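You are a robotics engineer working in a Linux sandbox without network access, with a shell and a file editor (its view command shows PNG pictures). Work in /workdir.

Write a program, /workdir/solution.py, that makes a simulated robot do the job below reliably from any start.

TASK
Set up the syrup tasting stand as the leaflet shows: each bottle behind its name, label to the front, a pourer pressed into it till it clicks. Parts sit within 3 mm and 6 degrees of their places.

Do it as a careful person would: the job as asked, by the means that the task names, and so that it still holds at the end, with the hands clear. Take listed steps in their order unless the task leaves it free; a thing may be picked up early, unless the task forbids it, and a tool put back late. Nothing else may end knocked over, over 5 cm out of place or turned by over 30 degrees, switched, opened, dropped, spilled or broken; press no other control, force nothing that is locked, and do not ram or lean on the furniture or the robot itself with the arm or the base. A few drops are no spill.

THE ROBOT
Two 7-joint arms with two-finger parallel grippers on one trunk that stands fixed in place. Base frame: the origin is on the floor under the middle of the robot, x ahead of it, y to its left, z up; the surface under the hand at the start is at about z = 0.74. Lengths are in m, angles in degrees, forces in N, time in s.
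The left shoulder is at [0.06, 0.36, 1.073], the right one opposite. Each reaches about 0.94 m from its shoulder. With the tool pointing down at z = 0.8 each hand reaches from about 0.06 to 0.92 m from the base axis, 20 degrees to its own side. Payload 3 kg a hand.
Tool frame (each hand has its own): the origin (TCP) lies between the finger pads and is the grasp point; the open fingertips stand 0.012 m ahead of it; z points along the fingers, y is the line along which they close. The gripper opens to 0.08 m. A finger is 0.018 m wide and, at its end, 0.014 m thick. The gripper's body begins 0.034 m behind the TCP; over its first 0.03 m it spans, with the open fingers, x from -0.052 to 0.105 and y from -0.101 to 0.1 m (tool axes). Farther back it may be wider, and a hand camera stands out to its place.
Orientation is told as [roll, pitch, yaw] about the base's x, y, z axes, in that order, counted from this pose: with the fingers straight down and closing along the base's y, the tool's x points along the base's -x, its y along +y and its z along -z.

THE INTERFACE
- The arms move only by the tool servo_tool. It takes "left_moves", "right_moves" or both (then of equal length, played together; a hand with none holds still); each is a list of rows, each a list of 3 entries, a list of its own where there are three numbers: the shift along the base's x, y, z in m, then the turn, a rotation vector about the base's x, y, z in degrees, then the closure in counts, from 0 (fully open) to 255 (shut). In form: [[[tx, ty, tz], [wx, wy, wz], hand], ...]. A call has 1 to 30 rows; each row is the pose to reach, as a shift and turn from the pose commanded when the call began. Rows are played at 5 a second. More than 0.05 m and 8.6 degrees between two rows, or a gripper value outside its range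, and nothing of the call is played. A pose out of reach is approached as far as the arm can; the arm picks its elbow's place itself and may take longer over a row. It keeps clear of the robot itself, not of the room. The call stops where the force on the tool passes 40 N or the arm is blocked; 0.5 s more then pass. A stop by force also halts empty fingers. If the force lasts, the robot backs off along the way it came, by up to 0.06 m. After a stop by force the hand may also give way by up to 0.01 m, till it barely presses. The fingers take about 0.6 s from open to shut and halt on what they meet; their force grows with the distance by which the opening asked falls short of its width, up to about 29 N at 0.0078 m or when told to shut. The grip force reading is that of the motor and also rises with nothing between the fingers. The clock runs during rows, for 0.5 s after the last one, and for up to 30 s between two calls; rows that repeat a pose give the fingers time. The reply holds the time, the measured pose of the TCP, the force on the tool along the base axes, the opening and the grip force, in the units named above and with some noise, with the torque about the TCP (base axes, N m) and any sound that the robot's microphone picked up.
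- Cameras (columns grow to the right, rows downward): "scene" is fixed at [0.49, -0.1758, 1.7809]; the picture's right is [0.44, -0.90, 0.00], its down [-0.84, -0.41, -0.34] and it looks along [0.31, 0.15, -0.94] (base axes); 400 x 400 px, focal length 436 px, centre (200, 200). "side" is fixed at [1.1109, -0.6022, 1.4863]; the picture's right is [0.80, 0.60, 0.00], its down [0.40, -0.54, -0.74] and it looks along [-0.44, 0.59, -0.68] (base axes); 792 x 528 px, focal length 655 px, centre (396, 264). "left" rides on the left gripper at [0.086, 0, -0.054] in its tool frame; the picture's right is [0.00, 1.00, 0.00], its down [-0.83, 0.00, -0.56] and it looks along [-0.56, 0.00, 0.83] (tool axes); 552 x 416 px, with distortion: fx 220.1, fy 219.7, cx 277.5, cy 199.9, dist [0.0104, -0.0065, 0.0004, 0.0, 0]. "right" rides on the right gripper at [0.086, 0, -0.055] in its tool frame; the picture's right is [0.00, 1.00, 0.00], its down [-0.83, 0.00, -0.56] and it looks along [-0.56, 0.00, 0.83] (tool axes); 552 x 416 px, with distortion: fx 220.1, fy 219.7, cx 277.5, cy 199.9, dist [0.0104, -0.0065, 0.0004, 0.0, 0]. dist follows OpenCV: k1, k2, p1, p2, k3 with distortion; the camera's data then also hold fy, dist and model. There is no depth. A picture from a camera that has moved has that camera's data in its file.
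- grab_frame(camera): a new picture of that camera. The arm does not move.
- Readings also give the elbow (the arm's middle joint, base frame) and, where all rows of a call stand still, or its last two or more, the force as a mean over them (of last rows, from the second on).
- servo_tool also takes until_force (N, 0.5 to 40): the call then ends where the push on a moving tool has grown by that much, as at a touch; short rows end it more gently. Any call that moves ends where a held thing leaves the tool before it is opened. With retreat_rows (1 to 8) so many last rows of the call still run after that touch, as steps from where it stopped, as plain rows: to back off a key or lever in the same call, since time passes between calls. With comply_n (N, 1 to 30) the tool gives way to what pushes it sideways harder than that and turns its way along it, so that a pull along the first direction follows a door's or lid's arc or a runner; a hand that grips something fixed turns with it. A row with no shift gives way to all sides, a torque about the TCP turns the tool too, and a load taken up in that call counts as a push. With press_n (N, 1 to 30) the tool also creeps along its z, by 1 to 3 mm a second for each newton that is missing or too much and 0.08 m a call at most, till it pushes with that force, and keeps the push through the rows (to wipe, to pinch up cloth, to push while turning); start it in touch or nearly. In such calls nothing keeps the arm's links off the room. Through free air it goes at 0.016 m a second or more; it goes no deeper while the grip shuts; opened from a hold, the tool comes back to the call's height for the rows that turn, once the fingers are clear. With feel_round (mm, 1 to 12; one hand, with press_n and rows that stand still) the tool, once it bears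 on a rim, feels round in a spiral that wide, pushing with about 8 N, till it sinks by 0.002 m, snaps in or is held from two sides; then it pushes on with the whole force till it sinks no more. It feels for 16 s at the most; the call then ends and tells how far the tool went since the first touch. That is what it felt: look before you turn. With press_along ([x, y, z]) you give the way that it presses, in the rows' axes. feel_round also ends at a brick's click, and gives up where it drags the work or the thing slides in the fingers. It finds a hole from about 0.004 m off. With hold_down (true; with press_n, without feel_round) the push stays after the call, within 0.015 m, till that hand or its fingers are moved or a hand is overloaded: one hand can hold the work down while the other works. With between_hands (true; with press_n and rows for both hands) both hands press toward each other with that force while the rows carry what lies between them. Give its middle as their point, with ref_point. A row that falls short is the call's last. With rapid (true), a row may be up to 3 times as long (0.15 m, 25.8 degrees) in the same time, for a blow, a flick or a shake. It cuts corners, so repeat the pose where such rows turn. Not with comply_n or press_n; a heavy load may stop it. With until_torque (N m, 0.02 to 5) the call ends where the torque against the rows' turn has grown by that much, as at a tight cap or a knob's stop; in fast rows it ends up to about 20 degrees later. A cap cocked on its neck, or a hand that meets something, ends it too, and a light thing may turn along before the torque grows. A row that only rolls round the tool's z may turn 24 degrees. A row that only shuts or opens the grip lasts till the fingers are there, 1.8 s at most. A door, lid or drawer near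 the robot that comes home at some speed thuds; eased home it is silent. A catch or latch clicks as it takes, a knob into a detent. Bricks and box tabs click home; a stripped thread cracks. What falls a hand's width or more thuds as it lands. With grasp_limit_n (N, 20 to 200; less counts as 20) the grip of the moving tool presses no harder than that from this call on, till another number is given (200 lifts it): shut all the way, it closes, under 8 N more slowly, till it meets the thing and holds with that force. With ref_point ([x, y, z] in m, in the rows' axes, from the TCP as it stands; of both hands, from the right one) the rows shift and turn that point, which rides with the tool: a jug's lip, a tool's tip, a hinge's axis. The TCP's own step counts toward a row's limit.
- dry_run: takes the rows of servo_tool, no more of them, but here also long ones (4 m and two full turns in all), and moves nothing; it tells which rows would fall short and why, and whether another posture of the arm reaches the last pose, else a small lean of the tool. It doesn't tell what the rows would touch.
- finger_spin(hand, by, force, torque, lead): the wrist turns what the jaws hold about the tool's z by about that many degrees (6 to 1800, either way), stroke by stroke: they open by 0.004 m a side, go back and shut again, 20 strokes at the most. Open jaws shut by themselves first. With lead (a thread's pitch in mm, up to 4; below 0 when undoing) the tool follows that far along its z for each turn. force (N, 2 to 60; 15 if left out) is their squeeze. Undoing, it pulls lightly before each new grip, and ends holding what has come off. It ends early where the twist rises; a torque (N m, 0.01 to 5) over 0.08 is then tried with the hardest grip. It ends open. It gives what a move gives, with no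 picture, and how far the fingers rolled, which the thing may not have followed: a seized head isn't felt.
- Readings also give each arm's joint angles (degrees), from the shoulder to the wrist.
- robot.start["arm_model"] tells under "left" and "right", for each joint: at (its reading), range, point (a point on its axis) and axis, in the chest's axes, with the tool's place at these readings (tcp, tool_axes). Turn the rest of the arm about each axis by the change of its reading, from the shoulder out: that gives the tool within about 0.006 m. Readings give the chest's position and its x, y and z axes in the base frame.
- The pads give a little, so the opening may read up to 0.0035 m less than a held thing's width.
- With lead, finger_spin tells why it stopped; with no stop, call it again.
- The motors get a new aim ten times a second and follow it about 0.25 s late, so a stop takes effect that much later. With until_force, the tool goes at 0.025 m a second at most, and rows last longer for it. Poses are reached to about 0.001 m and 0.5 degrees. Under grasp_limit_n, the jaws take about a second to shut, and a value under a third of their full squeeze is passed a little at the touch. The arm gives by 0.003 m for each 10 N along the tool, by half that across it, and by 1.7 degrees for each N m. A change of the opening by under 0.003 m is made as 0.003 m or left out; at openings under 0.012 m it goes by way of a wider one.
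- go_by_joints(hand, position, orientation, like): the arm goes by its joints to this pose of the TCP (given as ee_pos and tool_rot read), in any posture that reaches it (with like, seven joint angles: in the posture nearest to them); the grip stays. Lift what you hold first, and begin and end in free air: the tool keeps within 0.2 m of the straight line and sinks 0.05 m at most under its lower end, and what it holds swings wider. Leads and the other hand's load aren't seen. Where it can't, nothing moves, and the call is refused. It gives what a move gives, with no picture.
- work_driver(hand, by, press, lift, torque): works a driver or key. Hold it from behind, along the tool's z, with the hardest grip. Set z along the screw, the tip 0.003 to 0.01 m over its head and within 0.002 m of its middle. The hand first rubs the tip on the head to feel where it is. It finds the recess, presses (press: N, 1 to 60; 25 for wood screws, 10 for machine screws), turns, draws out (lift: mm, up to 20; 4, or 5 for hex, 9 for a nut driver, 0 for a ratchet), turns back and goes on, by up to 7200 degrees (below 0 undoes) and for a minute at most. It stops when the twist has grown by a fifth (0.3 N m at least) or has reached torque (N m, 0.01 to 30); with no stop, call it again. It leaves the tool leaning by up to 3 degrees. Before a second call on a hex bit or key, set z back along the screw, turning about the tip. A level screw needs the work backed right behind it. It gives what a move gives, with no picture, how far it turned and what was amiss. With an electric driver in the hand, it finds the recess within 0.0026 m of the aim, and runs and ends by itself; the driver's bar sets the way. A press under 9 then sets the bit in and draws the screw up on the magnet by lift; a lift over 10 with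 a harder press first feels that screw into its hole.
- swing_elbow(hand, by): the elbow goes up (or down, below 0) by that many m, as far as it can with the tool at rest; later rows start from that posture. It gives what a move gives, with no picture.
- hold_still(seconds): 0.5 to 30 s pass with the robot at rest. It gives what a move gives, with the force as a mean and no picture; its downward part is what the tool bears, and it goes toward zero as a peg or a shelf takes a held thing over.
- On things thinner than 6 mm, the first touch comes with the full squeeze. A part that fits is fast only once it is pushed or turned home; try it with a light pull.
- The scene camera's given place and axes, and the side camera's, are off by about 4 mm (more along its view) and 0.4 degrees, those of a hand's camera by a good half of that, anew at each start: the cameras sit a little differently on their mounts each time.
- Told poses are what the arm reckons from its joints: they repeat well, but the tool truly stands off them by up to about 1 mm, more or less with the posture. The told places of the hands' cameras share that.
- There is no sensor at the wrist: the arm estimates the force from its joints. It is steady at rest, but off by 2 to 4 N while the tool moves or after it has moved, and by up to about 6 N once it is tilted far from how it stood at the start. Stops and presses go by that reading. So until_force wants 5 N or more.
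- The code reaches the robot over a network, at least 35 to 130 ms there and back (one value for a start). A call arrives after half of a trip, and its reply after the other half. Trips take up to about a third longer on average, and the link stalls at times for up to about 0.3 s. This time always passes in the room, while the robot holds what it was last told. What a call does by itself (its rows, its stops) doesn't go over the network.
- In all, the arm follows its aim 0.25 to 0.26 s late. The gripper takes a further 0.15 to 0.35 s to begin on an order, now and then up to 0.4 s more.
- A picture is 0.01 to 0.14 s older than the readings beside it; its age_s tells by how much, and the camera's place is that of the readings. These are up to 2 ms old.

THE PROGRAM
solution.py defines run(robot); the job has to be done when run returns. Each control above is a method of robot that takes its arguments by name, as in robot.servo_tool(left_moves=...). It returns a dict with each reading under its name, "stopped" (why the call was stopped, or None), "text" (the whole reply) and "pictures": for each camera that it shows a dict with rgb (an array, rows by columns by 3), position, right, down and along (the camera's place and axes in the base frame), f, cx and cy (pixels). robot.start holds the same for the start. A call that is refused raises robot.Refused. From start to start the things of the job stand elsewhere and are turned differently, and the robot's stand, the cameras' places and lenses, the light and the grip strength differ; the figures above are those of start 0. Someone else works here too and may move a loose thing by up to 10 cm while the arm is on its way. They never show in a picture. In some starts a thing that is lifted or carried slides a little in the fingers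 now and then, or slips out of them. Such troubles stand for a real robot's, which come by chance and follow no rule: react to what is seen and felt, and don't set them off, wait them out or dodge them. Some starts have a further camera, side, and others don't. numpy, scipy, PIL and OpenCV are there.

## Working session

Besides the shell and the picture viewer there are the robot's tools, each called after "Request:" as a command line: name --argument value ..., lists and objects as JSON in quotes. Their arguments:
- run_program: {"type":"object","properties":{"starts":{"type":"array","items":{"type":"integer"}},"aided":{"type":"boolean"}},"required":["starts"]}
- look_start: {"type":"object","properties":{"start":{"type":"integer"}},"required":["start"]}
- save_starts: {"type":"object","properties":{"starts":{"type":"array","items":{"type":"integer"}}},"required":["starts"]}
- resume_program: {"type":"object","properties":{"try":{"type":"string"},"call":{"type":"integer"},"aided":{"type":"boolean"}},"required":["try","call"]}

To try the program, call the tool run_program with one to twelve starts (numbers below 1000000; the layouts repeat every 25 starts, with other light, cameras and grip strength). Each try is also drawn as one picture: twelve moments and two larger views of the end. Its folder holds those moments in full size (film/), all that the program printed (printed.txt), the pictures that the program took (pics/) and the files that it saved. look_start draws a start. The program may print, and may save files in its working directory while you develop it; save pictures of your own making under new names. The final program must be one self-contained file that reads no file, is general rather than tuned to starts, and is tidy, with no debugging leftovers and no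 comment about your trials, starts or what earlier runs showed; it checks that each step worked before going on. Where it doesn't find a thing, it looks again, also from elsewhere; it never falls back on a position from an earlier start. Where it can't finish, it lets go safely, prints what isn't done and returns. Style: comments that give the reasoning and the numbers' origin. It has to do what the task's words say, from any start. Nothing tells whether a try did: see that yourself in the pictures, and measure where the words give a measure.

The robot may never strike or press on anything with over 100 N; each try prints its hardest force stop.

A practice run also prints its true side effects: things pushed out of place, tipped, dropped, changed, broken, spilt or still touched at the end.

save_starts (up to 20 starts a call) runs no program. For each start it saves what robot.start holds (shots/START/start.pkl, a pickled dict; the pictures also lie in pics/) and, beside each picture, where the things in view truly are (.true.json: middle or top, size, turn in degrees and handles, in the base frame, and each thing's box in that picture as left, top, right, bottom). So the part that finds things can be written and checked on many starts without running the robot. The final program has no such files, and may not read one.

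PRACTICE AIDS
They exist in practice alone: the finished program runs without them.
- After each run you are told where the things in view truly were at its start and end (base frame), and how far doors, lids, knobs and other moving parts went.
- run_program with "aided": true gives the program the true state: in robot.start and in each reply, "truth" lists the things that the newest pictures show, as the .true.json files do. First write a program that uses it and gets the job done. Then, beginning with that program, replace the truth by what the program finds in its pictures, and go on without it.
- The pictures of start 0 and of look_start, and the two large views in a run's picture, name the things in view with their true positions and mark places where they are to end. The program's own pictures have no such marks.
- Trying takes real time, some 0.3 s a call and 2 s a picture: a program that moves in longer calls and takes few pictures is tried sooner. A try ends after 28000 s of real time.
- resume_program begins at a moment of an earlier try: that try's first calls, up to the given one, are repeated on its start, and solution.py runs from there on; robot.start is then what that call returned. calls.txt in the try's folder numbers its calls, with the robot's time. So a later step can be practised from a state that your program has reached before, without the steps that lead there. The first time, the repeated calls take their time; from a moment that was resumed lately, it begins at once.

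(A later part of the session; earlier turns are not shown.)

View /workdir/v/a.png

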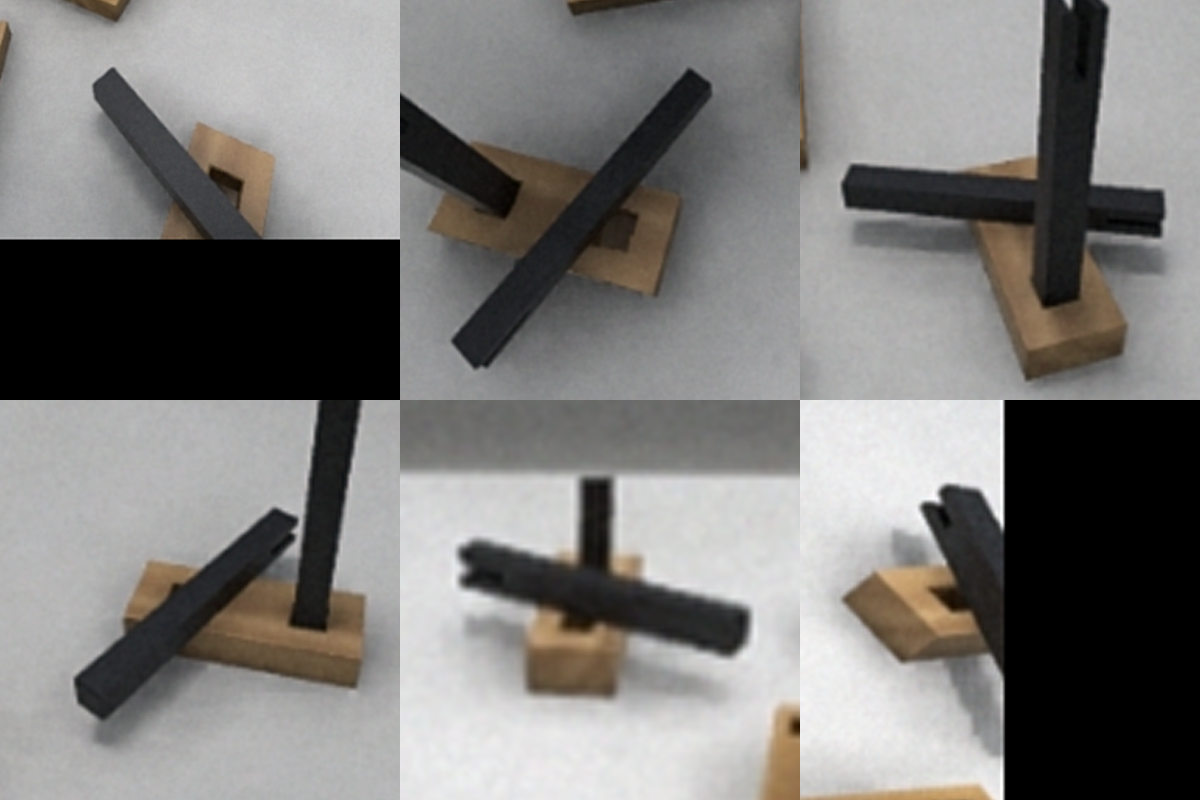

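```bash
cd /workdir && wc -l src/*.py dev/*.py && cat src/0*.py src/10_geometry.py src/20_shapes.py
```

```text
   301 src/10_geometry.py
   101 src/20_shapes.py
   214 src/30_vision.py
   268 src/40_scene.py
   202 src/50_hand.py
   424 src/60_plan.py
   382 src/70_job.py
     7 dev/build.py
    45 dev/colstat.py
     8 dev/crop.py
    10 dev/ed.py
    20 dev/fallsim.py
    28 dev/geo.py
    23 dev/ih.py
    25 dev/kin.py
    11 dev/lg.py
    50 dev/lib0.py
    64 dev/plansim.py
    59 dev/pt.py
    14 dev/resume.py
    29 dev/rv.py
     8 dev/sh.py
    16 dev/sheet.py
  1892 dev/sol.py
    63 dev/survey_solution.py
     9 dev/tab.py
   147 dev/tail.py
    18 dev/top.py
    29 dev/ws.py
    20 dev/zoom.py
  4487 total
import collections
import contextlib
import copy
import functools
import itertools

import cv2
import numpy as np
from numpy.linalg import inv as inverse
from scipy.linalg import block_diag
from scipy.ndimage import gaussian_filter1d
from scipy.sparse import coo_matrix
from scipy.sparse.csgraph import dijkstra
from scipy.spatial.transform import Rotation

# ---------------------------------------------------------------- geometry
# Lengths are in mm and angles in degrees throughout; a pose is a 4 x 4 matrix.

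X, Y, Z = np.eye(3)
TABLE = 740.0


def frame(at=(0, 0, 0), turn=(0, 0, 0)):
    """The pose at a point, turned by a rotation vector."""
    pose = np.eye(4)
    pose[:3, :3] = cv2.Rodrigues(np.radians(np.array(turn, float)))[0]
    pose[:3, 3] = at
    return pose


def standing(x, y, z, yaw=0.0):
    return frame((x, y, z), (0, 0, yaw))


def flat(pose):
    """The nearest pose that stands on the table."""
    return standing(*pose[:2, 3], TABLE, yaw_of(pose))


def apply(pose, points):
    return np.asarray(points, float) @ pose[:3, :3].T + pose[:3, 3]


def shifted(pose, by):
    return frame(by) @ pose


def rotation_vector(pose):
    return np.degrees(cv2.Rodrigues(np.ascontiguousarray(pose[:3, :3]))[0].ravel())


def yaw_of(pose):
    return np.degrees(np.arctan2(pose[1, 0] - pose[0, 1], pose[0, 0] + pose[1, 1]))


def lean_of(pose):
    return angle(pose[:3, 2], Z)


def wrap(degrees):
    return (degrees + 180) % 360 - 180


def norm(vectors):
    return np.linalg.norm(vectors, axis=-1)


def unit(vectors):
    return vectors / np.maximum(norm(vectors), 1e-9)[..., None]


def angle(first, second):
    """The angles between unit vectors."""
    return np.degrees(np.arccos(np.clip((first * second).sum(-1), -1, 1)))


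def square_to(axes, vectors):
    """The directions nearest to the vectors that are square to the (unit) axes."""
    return unit(vectors - axes * (axes * vectors).sum(-1, keepdims=True))


def ramp(values, zero, one):
    """0 at `zero`, 1 at `one` and beyond, linear between."""
    return np.clip((values - zero) / (one - zero), 0, 1)


class Boxes:
    """A set of boxes: their poses (... x 4 x 4) and half sizes (... x 3)."""

    def __init__(self, poses=(), halves=()):
        self.poses = np.reshape(poses, (-1, 4, 4))
        self.halves = np.reshape(halves, (-1, 3))

    def __add__(self, other):
        return Boxes(np.concatenate([self.poses, other.poses]), np.concatenate([self.halves, other.halves]))

    def at(self, pose):
        """The boxes carried to a pose, or to each of several."""
        poses = np.reshape(pose, (-1, 1, 4, 4))
        return Boxes(poses @ self.poses, np.tile(self.halves, (len(poses), 1)))

    def grown(self, margin):
        return Boxes(self.poses, self.halves + margin)

    def corners(self):
        local = np.array(list(itertools.product((-1, 1), repeat=3))) * self.halves[:, None]
        return local @ self.poses[:, :3, :3].transpose(0, 2, 1) + self.poses[:, None, :3, 3]

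    def contain(self, points):
        local = np.einsum('pbi,bij->pbj', points[:, None] - self.poses[:, :3, 3], self.poses[:, :3, :3])
        return (np.abs(local) <= self.halves).all(2).any(1)

    def limits(self):
        """The least and the greatest x, y and z."""
        corners = self.corners().reshape(-1, 3)
        return np.array([corners.min(0), corners.max(0)])

    def cut(self, eye, points):
        """Which lines of sight from the eye to the points pass through which box (points x boxes)."""
        axes, middles = self.poses[:, :3, :3], self.poses[:, :3, 3]
        start = np.einsum('bi,bij->bj', eye - middles, axes)
        way = np.einsum('pi,bij->pbj', points - eye, axes) + 1e-9
        near, far = (-self.halves - start) / way, (self.halves - start) / way
        enter, leave = np.minimum(near, far).max(2), np.maximum(near, far).min(2)
        return (enter < leave) & (enter < 1) & (leave > 0)

    def room(self, spots):
        """How far spots (... x 2) on the table are from the boxes, seen from above, in a map of 2 mm cells."""
        free = np.ones((1000, 1000), np.uint8)
        for corners in self.corners()[..., :2] / 2 + (0, 500):
            cv2.fillConvexPoly(free, cv2.convexHull(np.rint(corners).astype(np.int32)), 0)
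        cells = np.rint(spots / 2 + (0, 500)).astype(int).clip(0, 999)
        return 2 * np.minimum(cv2.distanceTransform(free, cv2.DIST_L2, 5), 500)[cells[..., 1], cells[..., 0]]

    def gap(self, other, horizon=30.0):
        """The least distance to another set, up to the horizon; never overrated (separating axes)."""
        apart = other.poses[None, :, :3, 3] - self.poses[:, None, :3, 3]
        span = [np.einsum('bij,bj->bi', np.abs(s.poses[:, :3, :3]), s.halves) for s in (self, other)]
        i, j = np.nonzero((np.abs(apart) < span[0][:, None] + span[1][None] + horizon).all(2))
        if not len(i):
            return horizon
        a, b = self.poses[i, :3, :3].transpose(0, 2, 1), other.poses[j, :3, :3].transpose(0, 2, 1)
        crossed = np.cross(a[:, :, None], b[:, None]).reshape(-1, 9, 3) + 1e-6 * a[:, :1]
        axes = np.concatenate([a, b, unit(crossed)], 1)
        extent = sum((np.abs(axes @ own.transpose(0, 2, 1)) * halves[:, None]).sum(2)
                     for own, halves in ((a, self.halves[i]), (b, other.halves[j])))
        return min(horizon, (np.abs((axes * apart[i, j][:, None]).sum(2)) - extent).max(1).min())


def block(x, y, z, pose=np.eye(4)):
    """One box, given by its limits along each axis."""
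    limits = np.array([x, y, z], float)
    return Boxes(pose @ frame(limits.mean(1)), np.ptp(limits, axis=1) / 2)


def together(box_sets):
    box_sets = [Boxes(), *box_sets]
    return Boxes(np.concatenate([s.poses for s in box_sets]), np.concatenate([s.halves for s in box_sets]))


class Shape:
    """A rigid shape: boxes for collisions and hiding, edges to fit, and colour probes to search with."""

    def __init__(self, colour, spacing=2.5):
        self.colour, self.spacing = colour, spacing
        self.boxes = Boxes()
        self.probes = []
        # One row for each sample: point, tangent, the normals of the two faces, rounding, box, is a mark.
        self.edges = np.zeros((0, 15))

    def _samples(self, points, tangents, first, second, rounding=0.0, mark=False):
        rows = np.zeros((len(points), 15))
        for column, vectors in zip((0, 3, 6, 9), (points, tangents, first, second)):
            rows[:, column:column + 3] = vectors
        rows[:, 12:] = rounding, len(self.boxes.halves) - 1, mark
        self.edges = np.vstack([self.edges, rows])

    def _line(self, start, end, *faces, **kind):
        count = max(1, int(norm(end - start) / self.spacing))
        shares = (np.arange(count)[:, None] + 1) / (count + 1)
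        self._samples(start + shares * (end - start), unit(end - start), *faces, **kind)

    def _circle(self, z, radius):
        angles = np.linspace(0, 2 * np.pi, int(2 * np.pi * radius / self.spacing), endpoint=False)
        out = np.outer(np.cos(angles), X) + np.outer(np.sin(angles), Y)
        return z * Z + radius * out, np.cross(Z, out), out

    def box(self, x, y, z, rounding=0.0):
        added = block(x, y, z)
        self.boxes += added
        middle, half = added.poses[0, :3, 3], added.halves[0] - rounding
        for axis, a, b in itertools.product(range(3), (-1, 1), (-1, 1)):
            along, first, second = np.roll(np.eye(3), -axis, 0) * [[1], [a], [b]]
            at = middle + (first + second) * half
            self._line(at - along * half, at + along * half, first, second, rounding=rounding)
        return self

    def cylinder(self, radius, z):
        self.boxes += block((-radius, radius), (-radius, radius), z)
        self._line(z[0] * Z, z[1] * Z, 0, 0, rounding=radius)
        for height, face in zip(z, (-Z, Z)):
            points, tangents, out = self._circle(height, radius)
            self._samples(points, tangents, face, out)
        return self

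    def solid(self, boxes):
        """Volume whose edges are not worth fitting."""
        self.boxes += boxes
        return self

    def mark(self, start, end, face, darker):
        """An edge drawn on a face, with the direction of its darker side."""
        self._line(np.array(start, float), np.array(end, float), face, darker, mark=True)
        return self

    def recess(self, x, y, z, length, width):
        """A darker rectangle in the top of the last box."""
        for along, out in ((X * length, Y * width), (Y * width, X * length)):
            for side in (-1, 1):
                at = np.array([x, y, z]) + side * out / 2
                self.mark(at - along / 2, at + along / 2, Z, -side * unit(out))
        return self

    def bore(self, z, radius):
        """A darker circle in the top of the last cylinder."""
        points, tangents, out = self._circle(z, radius)
        self._samples(points, tangents, Z, -out, mark=True)
        return self

    def probe(self, xs, ys, zs, weight=1.0, colour=None):
        """Points that should show the colour, or should not if the weight is negative."""
        points = np.array(list(itertools.product(xs, ys, zs)), float)
        self.probes.append((colour or self.colour, points, weight))
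        return self

    def cloud(self):
        """Probes for a search in any attitude: just inside the edges, and well outside them."""
        if not self.colour:
            return self.probes
        rows = self.edges[self.edges[:, 14] == 0]
        rows = rows[::len(rows) // 70 + 1]
        points, first, second, rounding = rows[:, :3], rows[:, 6:9], rows[:, 9:12], rows[:, 12:13]
        outside = np.vstack([points + (rounding + 9) * face for face in (first, second)])
        return [(self.colour, points - 2 * (first + second), 1.0),
                (self.colour, outside[~self.boxes.grown(6).contain(outside)], -0.3)]

    def apart(self, pose, other):
        """How far the shape's corners lie apart in two poses."""
        return norm(self.boxes.at(pose).corners() - self.boxes.at(other).corners()).max()

    def resting(self, turn=(0, 0, 0)):
        """The pose in which the shape, turned so, rests on z = 0 with its middle over the origin."""
        low, high = self.boxes.at(frame(turn=turn)).limits()
        return frame((*-(low + high)[:2] / 2, -low[2]), turn)

    def contour(self, eye):
        """The edge samples that show from the eye: points, tangents, inward directions, boxes, marks."""
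        points, tangents, first, second = (self.edges[:, k:k + 3] for k in (0, 3, 6, 9))
        rounding, boxes, marks = self.edges[:, 12:13], self.edges[:, 13].astype(int), self.edges[:, 14] > 0
        rays = unit(points - eye)
        across = unit(np.cross(tangents, rays))
        # A mark seen at a grazing angle is too narrow to tell its two sides apart.
        pick = marks & ((first * rays).sum(1) < -0.3)
        found = [(points[pick], tangents[pick], second[pick], boxes[pick], marks[pick])]
        for out in (across, -across):
            pick = ~marks & ((out * first).sum(1) >= 0) & ((out * second).sum(1) >= 0)
            found.append(((points + rounding * out)[pick], tangents[pick], -out[pick], boxes[pick], marks[pick]))
        return [np.concatenate(column) for column in zip(*found)]


class Part:
    """A thing and where it is believed to be: on the table, or in a holder (another part or a hand)."""

    def __init__(self, name, shape, local=None, holder=None):
        self.name, self.shape, self.local, self.holder = name, shape, local, holder
        self.nominal, self.lost, self.seat = local, local is None, None

    @property
    def known(self):
        return not self.lost and (self.holder is None or self.holder.known)

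    @property
    def stands(self):
        """Whether it is upright on the bare table."""
        return self.known and not self.holder and lean_of(self.local) < 1 and abs(self.local[2, 3] - TABLE) < 0.5

    @property
    def pose(self):
        return self.holder.pose @ self.local if self.holder else self.local

    @property
    def boxes(self):
        return self.shape.boxes.at(self.pose)

    def put(self, pose, holder=None, seat=None):
        self.local = self.nominal = inverse(holder.pose) @ pose if holder else pose
        self.holder, self.seat, self.lost = holder, seat, False

    def within(self, other):
        return self is other or (self.holder is not None and self.holder.within(other))


# ---------------------------------------------------------------- the parts of the kit
# Each has its origin in the middle of its foot, with z up and its front toward -y. The sizes were
# measured in pictures, and checked with the fingers' opening and by touch.

FLAVOURS = ('lemon', 'rose', 'mint', 'grape', 'caramel')
POCKETS = (-112, -56, 0, 56, 112)
SOCKETS = (-140, 140)
SQUARE = (0, 90, 180, 270)


def base_shape():
    shape = Shape('wood', 4).box((-160, 160), (-68, 68), (1.5, 26))
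    for x in POCKETS:
        shape.recess(x, 6, 26, 42, 42)
    for x in SOCKETS:
        shape.recess(x, 50, 26, 19.3, 19.3)
    shape.recess(0, -43.3, 26, 242.8, 33.5)
    shape.probe(range(-150, 151, 25), (-62, 60), [24]).probe((-152, 152), (-40, -10, 20), [24])
    shape.probe(range(-150, 151, 50), (-82, 82), [24], -1).probe((-174, 174), (-45, 0, 45), [24], -1)
    return shape


def grid_shape():
    shape = Shape(None).box((-120, 120), (-15, 15), (0, 16), rounding=1.5)
    for x in range(-110, 111, 10):
        shape.recess(x, 0, 16, 4, 20)
    shape.probe(range(-110, 111, 10), (-5, 5), [16], 1, 'striped')
    shape.probe(range(-110, 111, 20), (-28, 28), [16], -0.5, 'striped')
    return shape.probe((-135, 135), (-5, 5), [16], -0.3, 'striped')


def bottle_shape(flavour):
    shape = Shape(flavour).box((-18.9, 18.9), (-18.9, 18.9), (0, 76), rounding=2.5)
    shape.cylinder(9.8, (80, 98)).bore(98, 7)
    shape.probe((-14, 0, 14), (-14, 0, 14), [72]).probe([0], [0], (10, 40, 90))
    return shape.probe((-30, 30), (-14, 14), [72], -0.5).probe((-14, 14), (-30, 30), [72], -0.5)


def pourer_shape():
    shape = Shape('dark', 1.5).cylinder(6.6, (2.4, 14)).cylinder(10.8, (15.3, 27.8))
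    shape.solid(block((-3, 3), (-13, 8), (28.5, 61)) + block((-3, 3), (-3, 3), (0, 2)))
    return shape.probe((-5, 5), (-5, 5), [22], 0.4)


def post_shape():
    shape = Shape('dark').box((-9, 9), (-9, 9), (0, 175))
    return shape.probe((-4, 4), (-4, 4), (40, 90, 140)).probe((-22, 22), [0], (40, 90, 140), -0.5)


def sign_shape():
    shape = Shape('teal', 4).box((-158, 158), (-2, 2), (0, 60))
    shape.probe(range(-150, 151, 20), [0], (20, 52), 2)
    return shape.probe((-170, 170), [0], (20, 52), -0.5)


def wooden_block(length, width, height):
    x, y = length / 2, width / 2
    shape = Shape('wood').box((-x, x), (-y, y), (0, height))
    shape.probe(np.linspace(6 - x, x - 6, 7), (6 - y, y - 6), [height - 2])
    shape.probe(np.linspace(6 - x, x - 6, 4), (-y - 12, y + 12), [height - 2], -0.7)
    return shape.probe((-x - 12, x + 12), (6 - y, y - 6), [height - 2], -0.7)


def leaflet_shape():
    """An A3 sheet leaning back on a stand. It is only an obstacle, told by its drawings of sign and base."""
    slope = frame(turn=(-31, 0, 0))
    shape = Shape(None).solid(block((-215, 215), (-5, 10), (0, 310), slope) + block((-215, 215), (0, 160), (0, 5)))
    for colour, spots in (('teal', ((-70, 97), (-45, 94), (-20, 91), (30, 106), (55, 103), (85, 100))),
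                          ('wood', ((-180, 199), (-150, 195), (-120, 191), (115, 84), (150, 84), (190, 84)))):
        shape.probes.append((colour, apply(slope, [(x, 0, z) for x, z in spots]), 1.0))
    return shape


def pads_shape():
    """The edges of the open fingers' black pads, in the tool frame."""
    shape = Shape(None, 0.25).solid(block((0, 0), (0, 0), (0, 0)))
    for side in (-1, 1):
        shape.mark((9, side * 49.3, -4), (9, side * 49.3, 8), X, -side * Y)
        shape.mark((9, side * 41, 9.2), (9, side * 48, 9.2), X, -Z)
        shape.mark((-9, side * 40.5, -5.5), (-9, side * 45, -5.5), X, Z)
    return shape


def finger_boxes(opening):
    """Both fingers in the tool frame; they slant outward toward the gripper's body."""
    finger = together(block(*limits) for limits in (
        ((-9, 9), (0, 14), (-10, 12)), ((-10, 10), (4, 21), (-22, -10)), ((-11, 11), (8, 28), (-34, -22))))
    return finger.at([standing(0, opening / 2, 0), standing(0, -opening / 2, 0, 180)])


# The rest of the hand: body, a housing on one side, the camera on the other, the wrist and its knob.
HAND = together(block(*limits) for limits in (
    ((-21, 21), (-101, 101), (-112, -34)), ((-52, -20), (-16, 16), (-80, -40)), ((20, 112), (-14, 14), (-83, -47)),
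    ((-45, 45), (-45, 45), (-260, -110)), ((-20, 20), (-95, 95), (-150, -110))))
# About the wrist's middle, with x toward the elbow. The forearm bulges inward.
WRIST = block((-135, 50), (-58, 58), (-50, 80))
FOREARMS = {'left': block((-50, 260), (-58, 130), (-52, 52)), 'right': block((-50, 260), (-130, 58), (-52, 52))}
BODY_EDGE = block((-19, 19), (-101, 101), (-42, -35))  # as much of the body as its own camera sees
TABLE_TOP = block((400, 1400), (-700, 700), (TABLE - 50, TABLE))
cat: 'src/0*.py': No such file or directory
```

```bash
cd /workdir && cat src/30_vision.py
```

```text
# ---------------------------------------------------------------- pictures

# Hue limits and least saturation of each colour, once the picture is balanced on the white table.
HUES = {'rose': (-17, 7, 0.28), 'caramel': (9, 26.5, 0.26), 'wood': (26.5, 40, 0.32), 'lemon': (41, 58, 0.38),
        'mint': (116, 150, 0.24), 'teal': (155, 196, 0.15), 'grape': (244, 274, 0.24)}


def has_colour(rgb, colour):
    """How surely balanced pixels (rows x columns x 3) are of that colour, from 0 to 1."""
    hue, saturation, value = cv2.split(cv2.cvtColor(np.maximum(rgb, 0), cv2.COLOR_RGB2HSV))
    if colour == 'dark':
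        return ramp(value, 0.42, 0.30) * ramp(saturation, 0.5, 0.3)
    if colour == 'white':
        return ramp(value, 0.42, 0.55) * ramp(saturation, 0.2, 0.12)
    low, high, least = HUES[colour]
    off = np.abs(wrap(hue - (low + high) / 2)) - (high - low) / 2
    return ramp(off, 1.5, -1.5) * ramp(saturation, least - 0.06, least + 0.06) * ramp(value, 0.05, 0.12)


class Camera:
    """A camera's traits: the correction to its told pose, how well that is known, and how it shows white."""

    def __init__(self, shift, turn):
        self.correction, self.white = np.eye(4), None
        self.information = np.diag(np.repeat([shift, turn], 3) ** -2.0)


class View:
    """One picture, with the camera's pose and what of the robot was in the way."""

    def __init__(self, picture, camera):
        self.camera = camera
        self.told = frame(1000 * np.asarray(picture['position']))
        left, _, right = np.linalg.svd(np.array([picture[axis] for axis in ('right', 'down', 'along')]).T)
        self.told[:3, :3] = left @ right
        self.focal = np.array([picture['f'], picture.get('fy', picture['f'])])
        self.centre = np.array([picture['cx'], picture['cy']]) - 0.5  # from the picture's corner to its first pixel
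        self.lens = picture.get('dist', np.zeros(5))
        self.rgb = picture['rgb'].astype(np.float32)
        self.free, self.masks = None, {}
        self.hide(Boxes())
        # The cast stays the same for a camera, and its first picture is mostly of the table.
        if camera.white is None:
            camera.white = self._white()
        self.rgb /= camera.white

    def hide(self, boxes):
        """Note what of the robot is in the way; `free` marks the pixels that it and the border leave."""
        self.blind = boxes
        self.free = np.pad(np.ones(np.subtract(self.rgb.shape[:2], 6), np.float32), 3)
        for corners in boxes.corners():
            cv2.fillConvexPoly(self.free, cv2.convexHull(np.rint(self.pixels(corners)).astype(np.int32)), 0)

    def unhidden(self):
        view = copy.copy(self)
        view.hide(Boxes())
        return view

    @property
    def pose(self):
        return self.told @ self.camera.correction

    @property
    def eye(self):
        return self.pose[:3, 3]

    def _white(self):
        """The table's colour: the brighter half of what shows where the table is."""
        points = np.array(list(itertools.product(range(570, 950, 10), range(-550, 550, 10), [TABLE])), float)
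        colours = self.sample(self.rgb, self.pixels(points[self.sees(points)]))
        brightness = colours.min(1)
        return np.median(colours[brightness >= np.percentile(brightness, 60)], 0)

    def pixels(self, points):
        local = apply(inverse(self.pose), points)
        x, y = np.moveaxis(np.clip(local[..., :2] / np.maximum(local[..., 2:], 1e-3), -3, 3), -1, 0)
        k1, k2, p1, p2, k3 = self.lens
        r2 = np.minimum(x * x + y * y, 4)
        radial = 1 + r2 * (k1 + r2 * (k2 + r2 * k3))
        return self.centre + self.focal * np.stack([x * radial + 2 * p1 * x * y + p2 * (r2 + 2 * x * x),
                                                    y * radial + 2 * p2 * x * y + p1 * (r2 + 2 * y * y)], -1)

    def sees(self, points, obstacles=Boxes()):
        pixels = self.pixels(points)
        inside = ((pixels > 3) & (pixels < np.subtract(self.rgb.shape[1::-1], 4))).all(1)
        return inside & ~(obstacles + self.blind).cut(self.eye, points).any(1)

    @staticmethod
    def sample(image, pixels):
        """The image's values at a list or a table of pixel positions."""
        if not len(pixels):
            return np.zeros(pixels.shape[:-1] + image.shape[2:])
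        table = pixels.astype(np.float32).reshape(len(pixels), -1, 2)
        return cv2.remap(image, table, None, cv2.INTER_LINEAR, borderMode=cv2.BORDER_REPLICATE).reshape(
            pixels.shape[:-1] + image.shape[2:])

    def mask(self, colour):
        """Where the picture has a colour, or the grid's grey stripes."""
        if colour not in self.masks:
            smooth = cv2.GaussianBlur(self.rgb, (0, 0), 0.8)
            if colour == 'striped':
                value = smooth.max(2)
                dips = cv2.morphologyEx(value, cv2.MORPH_BLACKHAT, np.ones((9, 9), np.uint8))
                dips *= ramp(np.ptp(smooth, axis=2), 0.16, 0.08)
                self.masks[colour] = ramp(cv2.GaussianBlur(dips, (0, 0), 2.5), 0.03, 0.1)
            else:
                self.masks[colour] = has_colour(smooth, colour)
        return self.masks[colour]

    def edges(self, part, others, reach):
        """Look for the part's edges within `reach` steps of where they are expected.

        A step is a pixel, or from close by the 0.8 mm to which the shapes are true. Returns the expected
        points, the steps that each moves across its edge for 1 mm along x, y and z, how many steps
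        further in the edge was found, and how clear it is (0 to 1)."""
        pose, eye = part.pose, self.eye
        points, tangents, inward, boxes, marks = part.shape.contour(apply(inverse(pose), eye))
        points, tangents, inward = apply(pose, points), tangents @ pose[:3, :3].T, inward @ pose[:3, :3].T
        # An edge with more of the same part behind it is no outline.
        ends = np.where(marks[:, None], points, 2 * (points - inward) - eye)
        hidden = part.boxes.grown(-0.2).cut(eye, ends) & (boxes[:, None] != np.arange(len(part.boxes.halves)))
        keep = self.sees(points, others) & ~hidden.any(1)
        if not keep.any():
            return np.zeros((0, 3)), np.zeros((0, 3)), np.zeros(0), np.zeros(0)
        points, tangents, inward, marks = points[keep], tangents[keep], inward[keep], marks[keep]
        at = self.pixels(points)
        motion = np.stack([self.pixels(points + axis) - at for axis in (X, Y, Z)], 2)
        along = unit(np.einsum('pij,pj->pi', motion, tangents))
        across = along[:, ::-1] * (1, -1)
        across *= np.sign(np.einsum('pi,pij,pj->p', across, motion, inward))[:, None]
        size = np.maximum(0.8 * self.focal[0] / norm(points - eye), 1)[:, None]
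        # Profiles across the edge in half steps, each the mean of three neighbouring lines.
        steps = np.arange(-2 * reach - 6, 2 * reach + 7) / 2
        lines = at[:, None] + steps[:, None] * (size * across)[:, None]
        profiles = sum(self.sample(self.rgb, lines + k * along[:, None]) for k in (-1, 0, 1)) / 3
        slopes = 2 * gaussian_filter1d(profiles, 1.5, axis=1, order=1)
        strength = np.where(marks[:, None], np.maximum(-slopes.mean(2), 0), norm(slopes) / np.sqrt(3))
        clear = ramp(strength, 0.008, 0.04)
        if part.shape.colour:
            # At the outline the part's colour has to begin; other edges count for little.
            own = has_colour(gaussian_filter1d(profiles, 1.5, axis=1), part.shape.colour)
            begins = np.maximum(np.roll(own, -5, 1), np.roll(own, -3, 1)) - np.roll(own, 6, 1)
            clear *= np.where(marks[:, None], 1, 0.15 + 0.85 * np.clip(begins, 0, 1))
        peaks = (strength > np.roll(strength, 1, 1)) & (strength >= np.roll(strength, -1, 1))
        clear *= peaks & (np.abs(steps) <= reach)
        rows = np.arange(len(at))
        best = np.clip((clear * strength ** 0.5 * np.exp(-(steps / reach) ** 2)).argmax(1), 1, len(steps) - 2)
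        before, peak, after = (strength[rows, best + k] for k in (-1, 0, 1))
        offsets = steps[best] + np.clip(0.25 * (after - before) / (2 * peak - before - after + 1e-9), -0.5, 0.5)
        return points, np.einsum('pi,pij->pj', across / size, motion), offsets, clear[rows, best]


# How far a pose may be off before a fit: along and about x, y and z. For a part in a holder these are
# its own axes, for others the robot's.
TUMBLED = (6, 6, 6, 8, 8, 8)
ON_TABLE = (15, 15, 1e-3, 1e-4, 1e-4, 15)
NUDGED = (3, 3, 1e-3, 1e-4, 1e-4, 3)
STAYED = (1.5, 1.5, 1e-3, 1e-4, 1e-4, 1)
SEATED = (2, 2, 2, 1.5, 1.5, 3)
PLAY = (0.6, 0.6, 0.1, 0.05, 0.05, 0.2)  # in a hole
FIRM = (1.0, 0.15, 0.4, 0.02, 0.3, 0.1)  # between the pads
SLID = (0.7, 0.2, 6, 0.02, 4, 0.3)


def pivot(part):
    return part.pose if part.holder else frame(part.pose[:3, 3])


def fit(views, parts, loose, cameras=(), reaches=(6, 4, 3, 2, 2), noise=1.0):
    """Move the loose parts (part: its doubt) and the cameras till the models' edges meet the pictures'.

    What a loose part holds moves with it and counts for it. Returns, for each part involved, how many
    edge samples should show and the share of them that do."""
    parts = [part for part in parts if part.known]
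    others = {part: [other for other in parts if other is not part]
              for part in parts if any(part.within(root) for root in loose)}
    movers = list(loose) + list(cameras)
    prior = block_diag(*(np.diag(np.power(doubt, -2.0)) for doubt in loose.values()),
                       *(camera.information for camera in cameras))
    moved = np.zeros(len(prior))
    for reach in reaches:
        rows, found = [], []
        for part, view in itertools.product(others, views):
            hiding = together(other.boxes.grown(1.0) for other in others[part])
            points, gain, offsets, clear = view.edges(part, hiding, reach)
            row = np.zeros((len(points), len(movers), 6))
            for k, mover in enumerate(movers):
                if mover is view.camera or part.within(mover):
                    pose, sign = (view.pose, -1) if mover is view.camera else (pivot(mover), 1)
                    row[:, k, :3] = sign * gain @ pose[:3, :3]
                    row[:, k, 3:] = sign * np.radians(np.cross(points - pose[:3, 3], gain) @ pose[:3, :3])
            rows.append(row.reshape(len(points), len(prior)))
            found.append((part, offsets, clear))
        rows, offsets, clear = np.vstack(rows), *(np.concatenate([f[k] for f in found]) for k in (1, 2))
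        step = np.zeros(len(prior))
        for scale in np.geomspace(reach, max(0.5, reach / 4), 5):
            weighted = rows.T * (clear / (noise * (1 + ((offsets - rows @ step) / scale) ** 2)) ** 2)
            information = weighted @ rows + prior
            step = np.linalg.solve(information, weighted @ offsets - prior @ moved)
        moved += step
        for mover, change in zip(movers, step.reshape(-1, 6)):
            if mover in loose:
                about = inverse(mover.pose) @ pivot(mover)
                mover.local = mover.local @ about @ frame(change[:3], change[3:]) @ inverse(about)
            else:
                mover.correction = mover.correction @ frame(change[:3], change[3:])
    for k, camera in enumerate(cameras, len(loose)):
        camera.information = inverse(inverse(information)[6 * k:6 * k + 6, 6 * k:6 * k + 6])
    met = (np.abs(offsets - rows @ step) < 1.0) & (clear > 0.3)
    owner = np.concatenate([[list(others).index(part)] * len(values) for part, values, _ in found])
    return {part: (int((owner == k).sum()), met[owner == k].sum() / max(1, (owner == k).sum()))
            for k, part in enumerate(others)}
```

```bash
cd /workdir && cat src/40_scene.py
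```

```text
class Floorplan:
    """Level slices through the room: at each cell, the share of the pictures that show a colour there."""

    CELL, PAD = 3.0, 80
    XS, YS = np.arange(450, 1150, CELL), np.arange(-680, 680, CELL)

    def __init__(self, views):
        self.views, self.slices = views, {}

    def slice(self, colour, z):
        z = 2 * round(z / 2)
        if (colour, z) not in self.slices:
            points = np.stack(np.meshgrid(self.XS, self.YS, [z], indexing='ij'), -1)[:, :, 0]
            votes, voters = 0, 0
            for view in self.views:
                pixels = view.pixels(points)
                free = view.sample(view.free, pixels)
                votes, voters = votes + free * view.sample(view.mask(colour), pixels), voters + free
            # One picture alone cannot tell how far away a colour is.
            self.slices[colour, z] = np.pad(votes / np.maximum(voters, 2.5), self.PAD)
        return self.slices[colour, z]

    def search(self, probes, yaws):
        """Slide and turn the probes over the table: the best agreement (1 at most) and its pose."""
        best = (-np.inf, None)
        for yaw in yaws:
            score = np.zeros((len(self.XS), len(self.YS)), np.float32)
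            for colour, points, weight in probes:
                for x, y, z in apply(standing(0, 0, TABLE, yaw), points):
                    i, j = self.PAD + round(x / self.CELL), self.PAD + round(y / self.CELL)
                    score += weight * self.slice(colour, z)[i:i + len(self.XS), j:j + len(self.YS)]
            i, j = np.unravel_index(score.argmax(), score.shape)
            if score[i, j] > best[0]:
                best = (score[i, j], standing(self.XS[i], self.YS[j], TABLE, yaw))
        return best[0] / sum(len(points) * weight for _, points, weight in probes if weight > 0), best[1]

    def tumble(self, shape, taken):
        """A few poses, in any attitude, in which a shape fills a blob of its colour that nothing known explains."""
        probes, random = shape.cloud(), np.random.default_rng(len(self.views))
        cell = np.array([self.CELL, self.CELL, 4])
        origin = np.array([self.XS[0], self.YS[0], TABLE - 2]) - self.PAD * cell * (1, 1, 0)
        votes = np.stack([self.slice(probes[0][0], origin[2] + k * cell[2]) for k in range(36)], -1)
        votes[..., [0, -1]] = 0
        cells = np.argwhere(votes > 0.3)
        for some in np.array_split(cells, len(cells) // 20000 + 1):
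            votes[tuple(some[taken.contain(origin + some * cell)].T)] = 0
        chances = votes[tuple(cells.T)].astype(float) ** 6
        if not chances.any():
            return []
        points = np.vstack([points for _, points, _ in probes])
        weights = np.concatenate([[weight] * len(points) for _, points, weight in probes])
        middle = points[weights > 0].mean(0)

        def agreement(turns, places):
            at = (points - middle) @ turns.as_matrix().transpose(0, 2, 1) + places[:, None]
            index = np.rint((at - origin) / cell).astype(int).clip(0, np.subtract(votes.shape, 1))
            return votes[tuple(index.T)].T @ weights

        # Of many random poses the better ones climb on in ever smaller random steps.
        places = origin + cell * random.choice(cells, 6000, p=chances / chances.sum())
        turns = Rotation.random(len(places), random)
        scores, size = agreement(turns, places), norm(points - middle).max()
        for count, step in zip(np.geomspace(1500, 60, 80).astype(int), np.geomspace(12, 1.5, 80)):
            keep = np.argsort(-scores)[:count]
            scores, places, turns = scores[keep], places[keep], turns[keep]
            tried = (Rotation.from_rotvec(random.normal(0, step / size, (count, 3))) * turns,
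                     places + random.normal(0, step / 2, (count, 3)))
            gain = agreement(*tried) - scores
            turns[gain > 0], places[gain > 0] = (values[gain > 0] for values in tried)
            scores += np.maximum(gain, 0)
        poses = []
        for k in np.argsort(-scores):
            pose = frame(places[k], turns[int(k)].as_rotvec(degrees=True)) @ frame(-middle)
            if all(norm(apply(pose, points) - apply(other, points)).mean() > 8 for other in poses):
                poses.append(pose)
        return poses[:5]

    def front_edge(self):
        """The x at which the white table begins."""
        white = self.slice('white', TABLE)[self.PAD:-self.PAD, self.PAD:-self.PAD][:, np.abs(self.YS) < 400]
        return self.XS[np.argmax(np.median(white, 1) > 0.5)]


class Scene:
    """What is believed about the things on the table."""

    def __init__(self):
        self.base, self.grid = Part('base', base_shape()), Part('drip grid', grid_shape())
        self.bottles = [Part(f'{flavour} bottle', bottle_shape(flavour)) for flavour in FLAVOURS]
        self.pourer_block = Part('pourer block', wooden_block(140, 90, 20))
        self.pourers = [Part('pourer', pourer_shape(), standing(x, y, 8), self.pourer_block)
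                        for x, y in ((-45, -25), (0, -25), (45, -25), (-22.5, 25), (22.5, 25))]
        self.post_block = Part('post block', wooden_block(130, 50, 24))
        self.posts = [Part('post', post_shape(), standing(x, 0, 6), self.post_block) for x in (-35, 35)]
        self.rest = Part('sign rest', wooden_block(120, 44, 20))
        self.sign = Part('sign', sign_shape(), standing(0, 0, 5), self.rest)
        self.leaflet = Part('leaflet', leaflet_shape())
        self.kit = [self.grid, *self.bottles, *self.pourers, *self.posts, self.sign]
        self.parts = [self.base, self.pourer_block, self.post_block, self.rest, self.leaflet, *self.kit]
        self.unread = set(self.bottles)  # those whose label has not been found yet
        self.alarms = []  # things that seemed gone: the part, its pose and the eye
        self.front_edge = None

    def members(self, root):
        return [part for part in self.parts if part.within(root) and (part is root or not part.lost)]

    def obstacles(self, *without, exactly=None):
        return together(part.boxes for part in self.parts
                        if part.known and part is not exactly and not any(part.within(other) for other in without))

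    def hazards(self):
        """The room in which lost things may stand: nobody moves one by more than 100."""
        zones = []
        for root in self.parts:
            if root.lost and root.local is not None:
                low, high = together(part.boxes for part in self.members(root)).limits()
                zones.append(block(*zip(low - 100, high + (100, 100, 0))))
        return together(zones)

    def beyond_edge(self):
        """What is off the table, which is 1300 wide and stands up to 50 to either side."""
        limits = ((0, self.front_edge), (-900, 900)), ((0, 1400), (-900, -590)), ((0, 1400), (590, 900))
        return together(block(x, y, (TABLE, TABLE + 1)) for x, y in limits)

    def loose(self):
        """The parts that stand safely on the bare table, and may be set aside."""
        return [part for part in (self.grid, *self.bottles) if part.stands]

    def astray(self):
        """The parts that have fallen, and lie or stand where they should not."""
        return [part for part in self.kit if part.known and not part.holder and part not in self.loose()]

    def support(self, root, report):
        """How many edge samples of a thing and its load should show, and the share that do."""
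        counts, shares = np.array([report.get(part, (0, 0)) for part in self.members(root)]).T
        return counts.sum(), counts @ shares / max(1, counts.sum())

    def find(self, root, plan):
        """Search the whole table for a thing with what it holds. True if its edges bear the find out."""
        last, tries = root.local, []
        probes = [(colour, apply(self._relative(part, root), points), weight)
                  for part in self.members(root) for colour, points, weight in part.shape.probes]
        yaws = (range(0, 90, 10) if root in self.bottles else
                range(-180, 180, 3) if root in (self.base, self.pourer_block) else range(-180, 0, 2))
        agreement, pose = plan.search(probes, yaws)
        if root is self.leaflet and agreement > 0.2:
            root.put(pose)
        if root is self.leaflet:
            return root.known
        # Colour alone cannot tell the base's front from its back, nor one slot of the grid from the next.
        variants = ([standing(0, 0, 0, yaw) for yaw in (0, 180)] if root is self.base else
                    [frame((x, 0, 0)) for x in (-10, 0, 10)] if root is self.grid else [np.eye(4)])
        guesses = [(pose @ variant, ON_TABLE) for variant in variants]
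        if last is not None:
            guesses.append((flat(last), ON_TABLE))
        if last is not None and root in self.kit:
            poses = [last, *plan.tumble(root.shape, self.obstacles(root).grown(3))]
            guesses += [(pose @ variant, TUMBLED) for pose in poses for variant in variants]
        for guess, doubt in guesses:
            root.put(guess)
            count, share = self.support(root, fit(plan.views, self.parts, {root: doubt}))
            # With more freedom any fit gets a little better.
            tries.append((count * share * (1 if doubt is TUMBLED else 1.15), share, root.local))
        _, share, pose = max(tries, key=lambda entry: entry[0] * entry[1])
        if share < 0.35:
            root.local, root.lost = last, True
            return False
        root.put(flat(pose) if lean_of(pose) < 4 and abs(pose[2, 3] - TABLE) < 4 else pose)
        if root in self.bottles:
            # Till its label is read, the face that looks up the most counts as the front.
            root.put(min((root.pose @ standing(0, 0, 0, yaw) for yaw in SQUARE), key=lambda pose: pose[2, 1]))
            self.unread.add(root)
        return True

    @staticmethod
    def _relative(part, root):
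        return np.eye(4) if part is root else Scene._relative(part.holder, root) @ part.local

    def colour_share(self, root, view):
        """The share of a thing's probes in sight that show its colour."""
        seen = [1.0]
        for part in self.members(root):
            for colour, points, weight in part.shape.probes:
                points = apply(part.pose, points)
                points = points[view.sees(points, self.obstacles(part).grown(2)) & (weight > 0)]
                seen += list(view.sample(view.mask(colour), view.pixels(points)))
        return np.mean(seen)

    def watch(self, view, focus=None):
        """Refit the thing at hand in a new picture, and mark as lost whatever is no longer where it was.

        The other things keep their poses: a glimpse at the picture's edge knows less than the survey did."""
        before = {part: part.local for part in self.parts if part.known and not part.holder and part.shape.edges.size}
        report = fit([view], self.parts, dict.fromkeys(before, NUDGED)) if before else {}
        for root, pose in before.items():
            root.local = pose
        for root, pose in before.items():
            count, share, moved = *self.support(root, report), False
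            if focus and focus.within(root):
                count, share, moved = self.pinpoint(root, view)
            # Glare and shade can spoil the edges, so the colour has to be gone too unless they are many.
            gone = count >= 40 and share < 0.3 and (self.colour_share(root, view) < 0.45
                                                     or count >= 150 and share < 0.15)
            # If it has seemed gone from here before and was found in the same place, this view misleads.
            misleads = any(part is root and norm(eye - view.eye) < 40 and root.shape.apart(pose, was) < 6
                           for part, was, eye in self.alarms)
            if (moved or gone) and not misleads:
                self.alarms.append((root, pose, view.eye))
                root.lost = True

    def pinpoint(self, root, view):
        """Refit a thing on the table, and what it holds within its play: the support, and whether it has moved."""
        start, held = root.local, [part for part in self.members(root) if part.holder]

        def attempt(guess, doubt, loose):
            root.local = guess
            for part in held:
                part.local = part.nominal
            count, share = self.support(root, fit([view], self.parts, {root: doubt} | dict.fromkeys(loose, PLAY)))
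            return count * share, root.local, count, share

        # A fit can stick on parallel edges a few millimetres off, so others start from around it.
        stayed = attempt(start, STAYED, ())
        ways = apply(standing(0, 0, 0, yaw_of(start)), 8 * np.array([0 * X, X, -X, Y, -Y]))
        met, pose, *_ = max((attempt(shifted(start, way), ON_TABLE, ()) for way in ways), key=lambda entry: entry[0])
        better = met > 1.2 * stayed[0] + 5
        moved = better and root.shape.apart(pose, start) > 6
        return *attempt(pose if better and not moved else start, STAYED, held)[2:], moved

    def faults(self, views):
        """The seated parts that the pictures plainly do not show in their seats. Clicked pourers are fast."""
        seated = [part for part in self.kit if part.seat]
        report = fit(views, self.parts, {self.base: NUDGED} | dict.fromkeys(seated, SEATED))
        faults = [part for part in seated if part not in self.pourers and (
            report[part][0] >= 40 and report[part][1] < 0.25 or part.shape.apart(part.local, part.nominal) > 8)]
        for part in seated:
            part.local = part.nominal
        return faults + [bottle for bottle in self.bottles
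                         if bottle.seat and bottle not in faults and self.label_votes(bottle, views)[0] < -0.9]

    def label_votes(self, bottle, views):
        """For each face of a bottle, votes for (+) or against (-) the label: four patches of paper round an emblem."""
        spots = [(x + dx, -19.2, z + dz) for x, z in ((0, 41), (-12, 32), (12, 32), (-12, 48), (12, 48))
                 for dx, dz in itertools.product((-1, 0, 1), (-2, 0, 2))]
        votes, others = np.zeros(4), self.obstacles(bottle).grown(2)
        for quarter, view in itertools.product(range(4), views):
            face = bottle.pose @ standing(0, 0, 0, 90 * quarter)
            points = apply(face, spots)
            sight = view.eye - points.mean(0)
            # A face seen from far, or at a grazing angle, is too blurred to have a full vote.
            weight = ramp(unit(sight) @ -face[:3, 1], 0.2, 0.4) * ramp(norm(sight), 800, 450)
            if weight and view.sees(points, others).all():
                # Paper is paler than the emblem by about 0.3 of white; mirror images on bare glaze by under 0.1.
                emblem, *paper = view.sample(view.rgb, view.pixels(points)).min(1).reshape(5, -1).mean(1)
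                votes[quarter] += weight * np.clip((min(paper) - emblem - 0.08) / 0.07, -1, 1)
        return votes

    def read_label(self, bottle, views):
        """Turn the bottle's frame so that its front is the likeliest face. True if that is clear."""
        votes = self.label_votes(bottle, views)
        bottle.put(bottle.pose @ standing(0, 0, 0, SQUARE[votes.argmax()]))
        # Either the label shows, or the three other faces are plainly bare.
        second, best = np.sort(votes)[-2:]
        if best >= 0 and best - second > 0.9:
            self.unread.discard(bottle)
        return bottle not in self.unread
```

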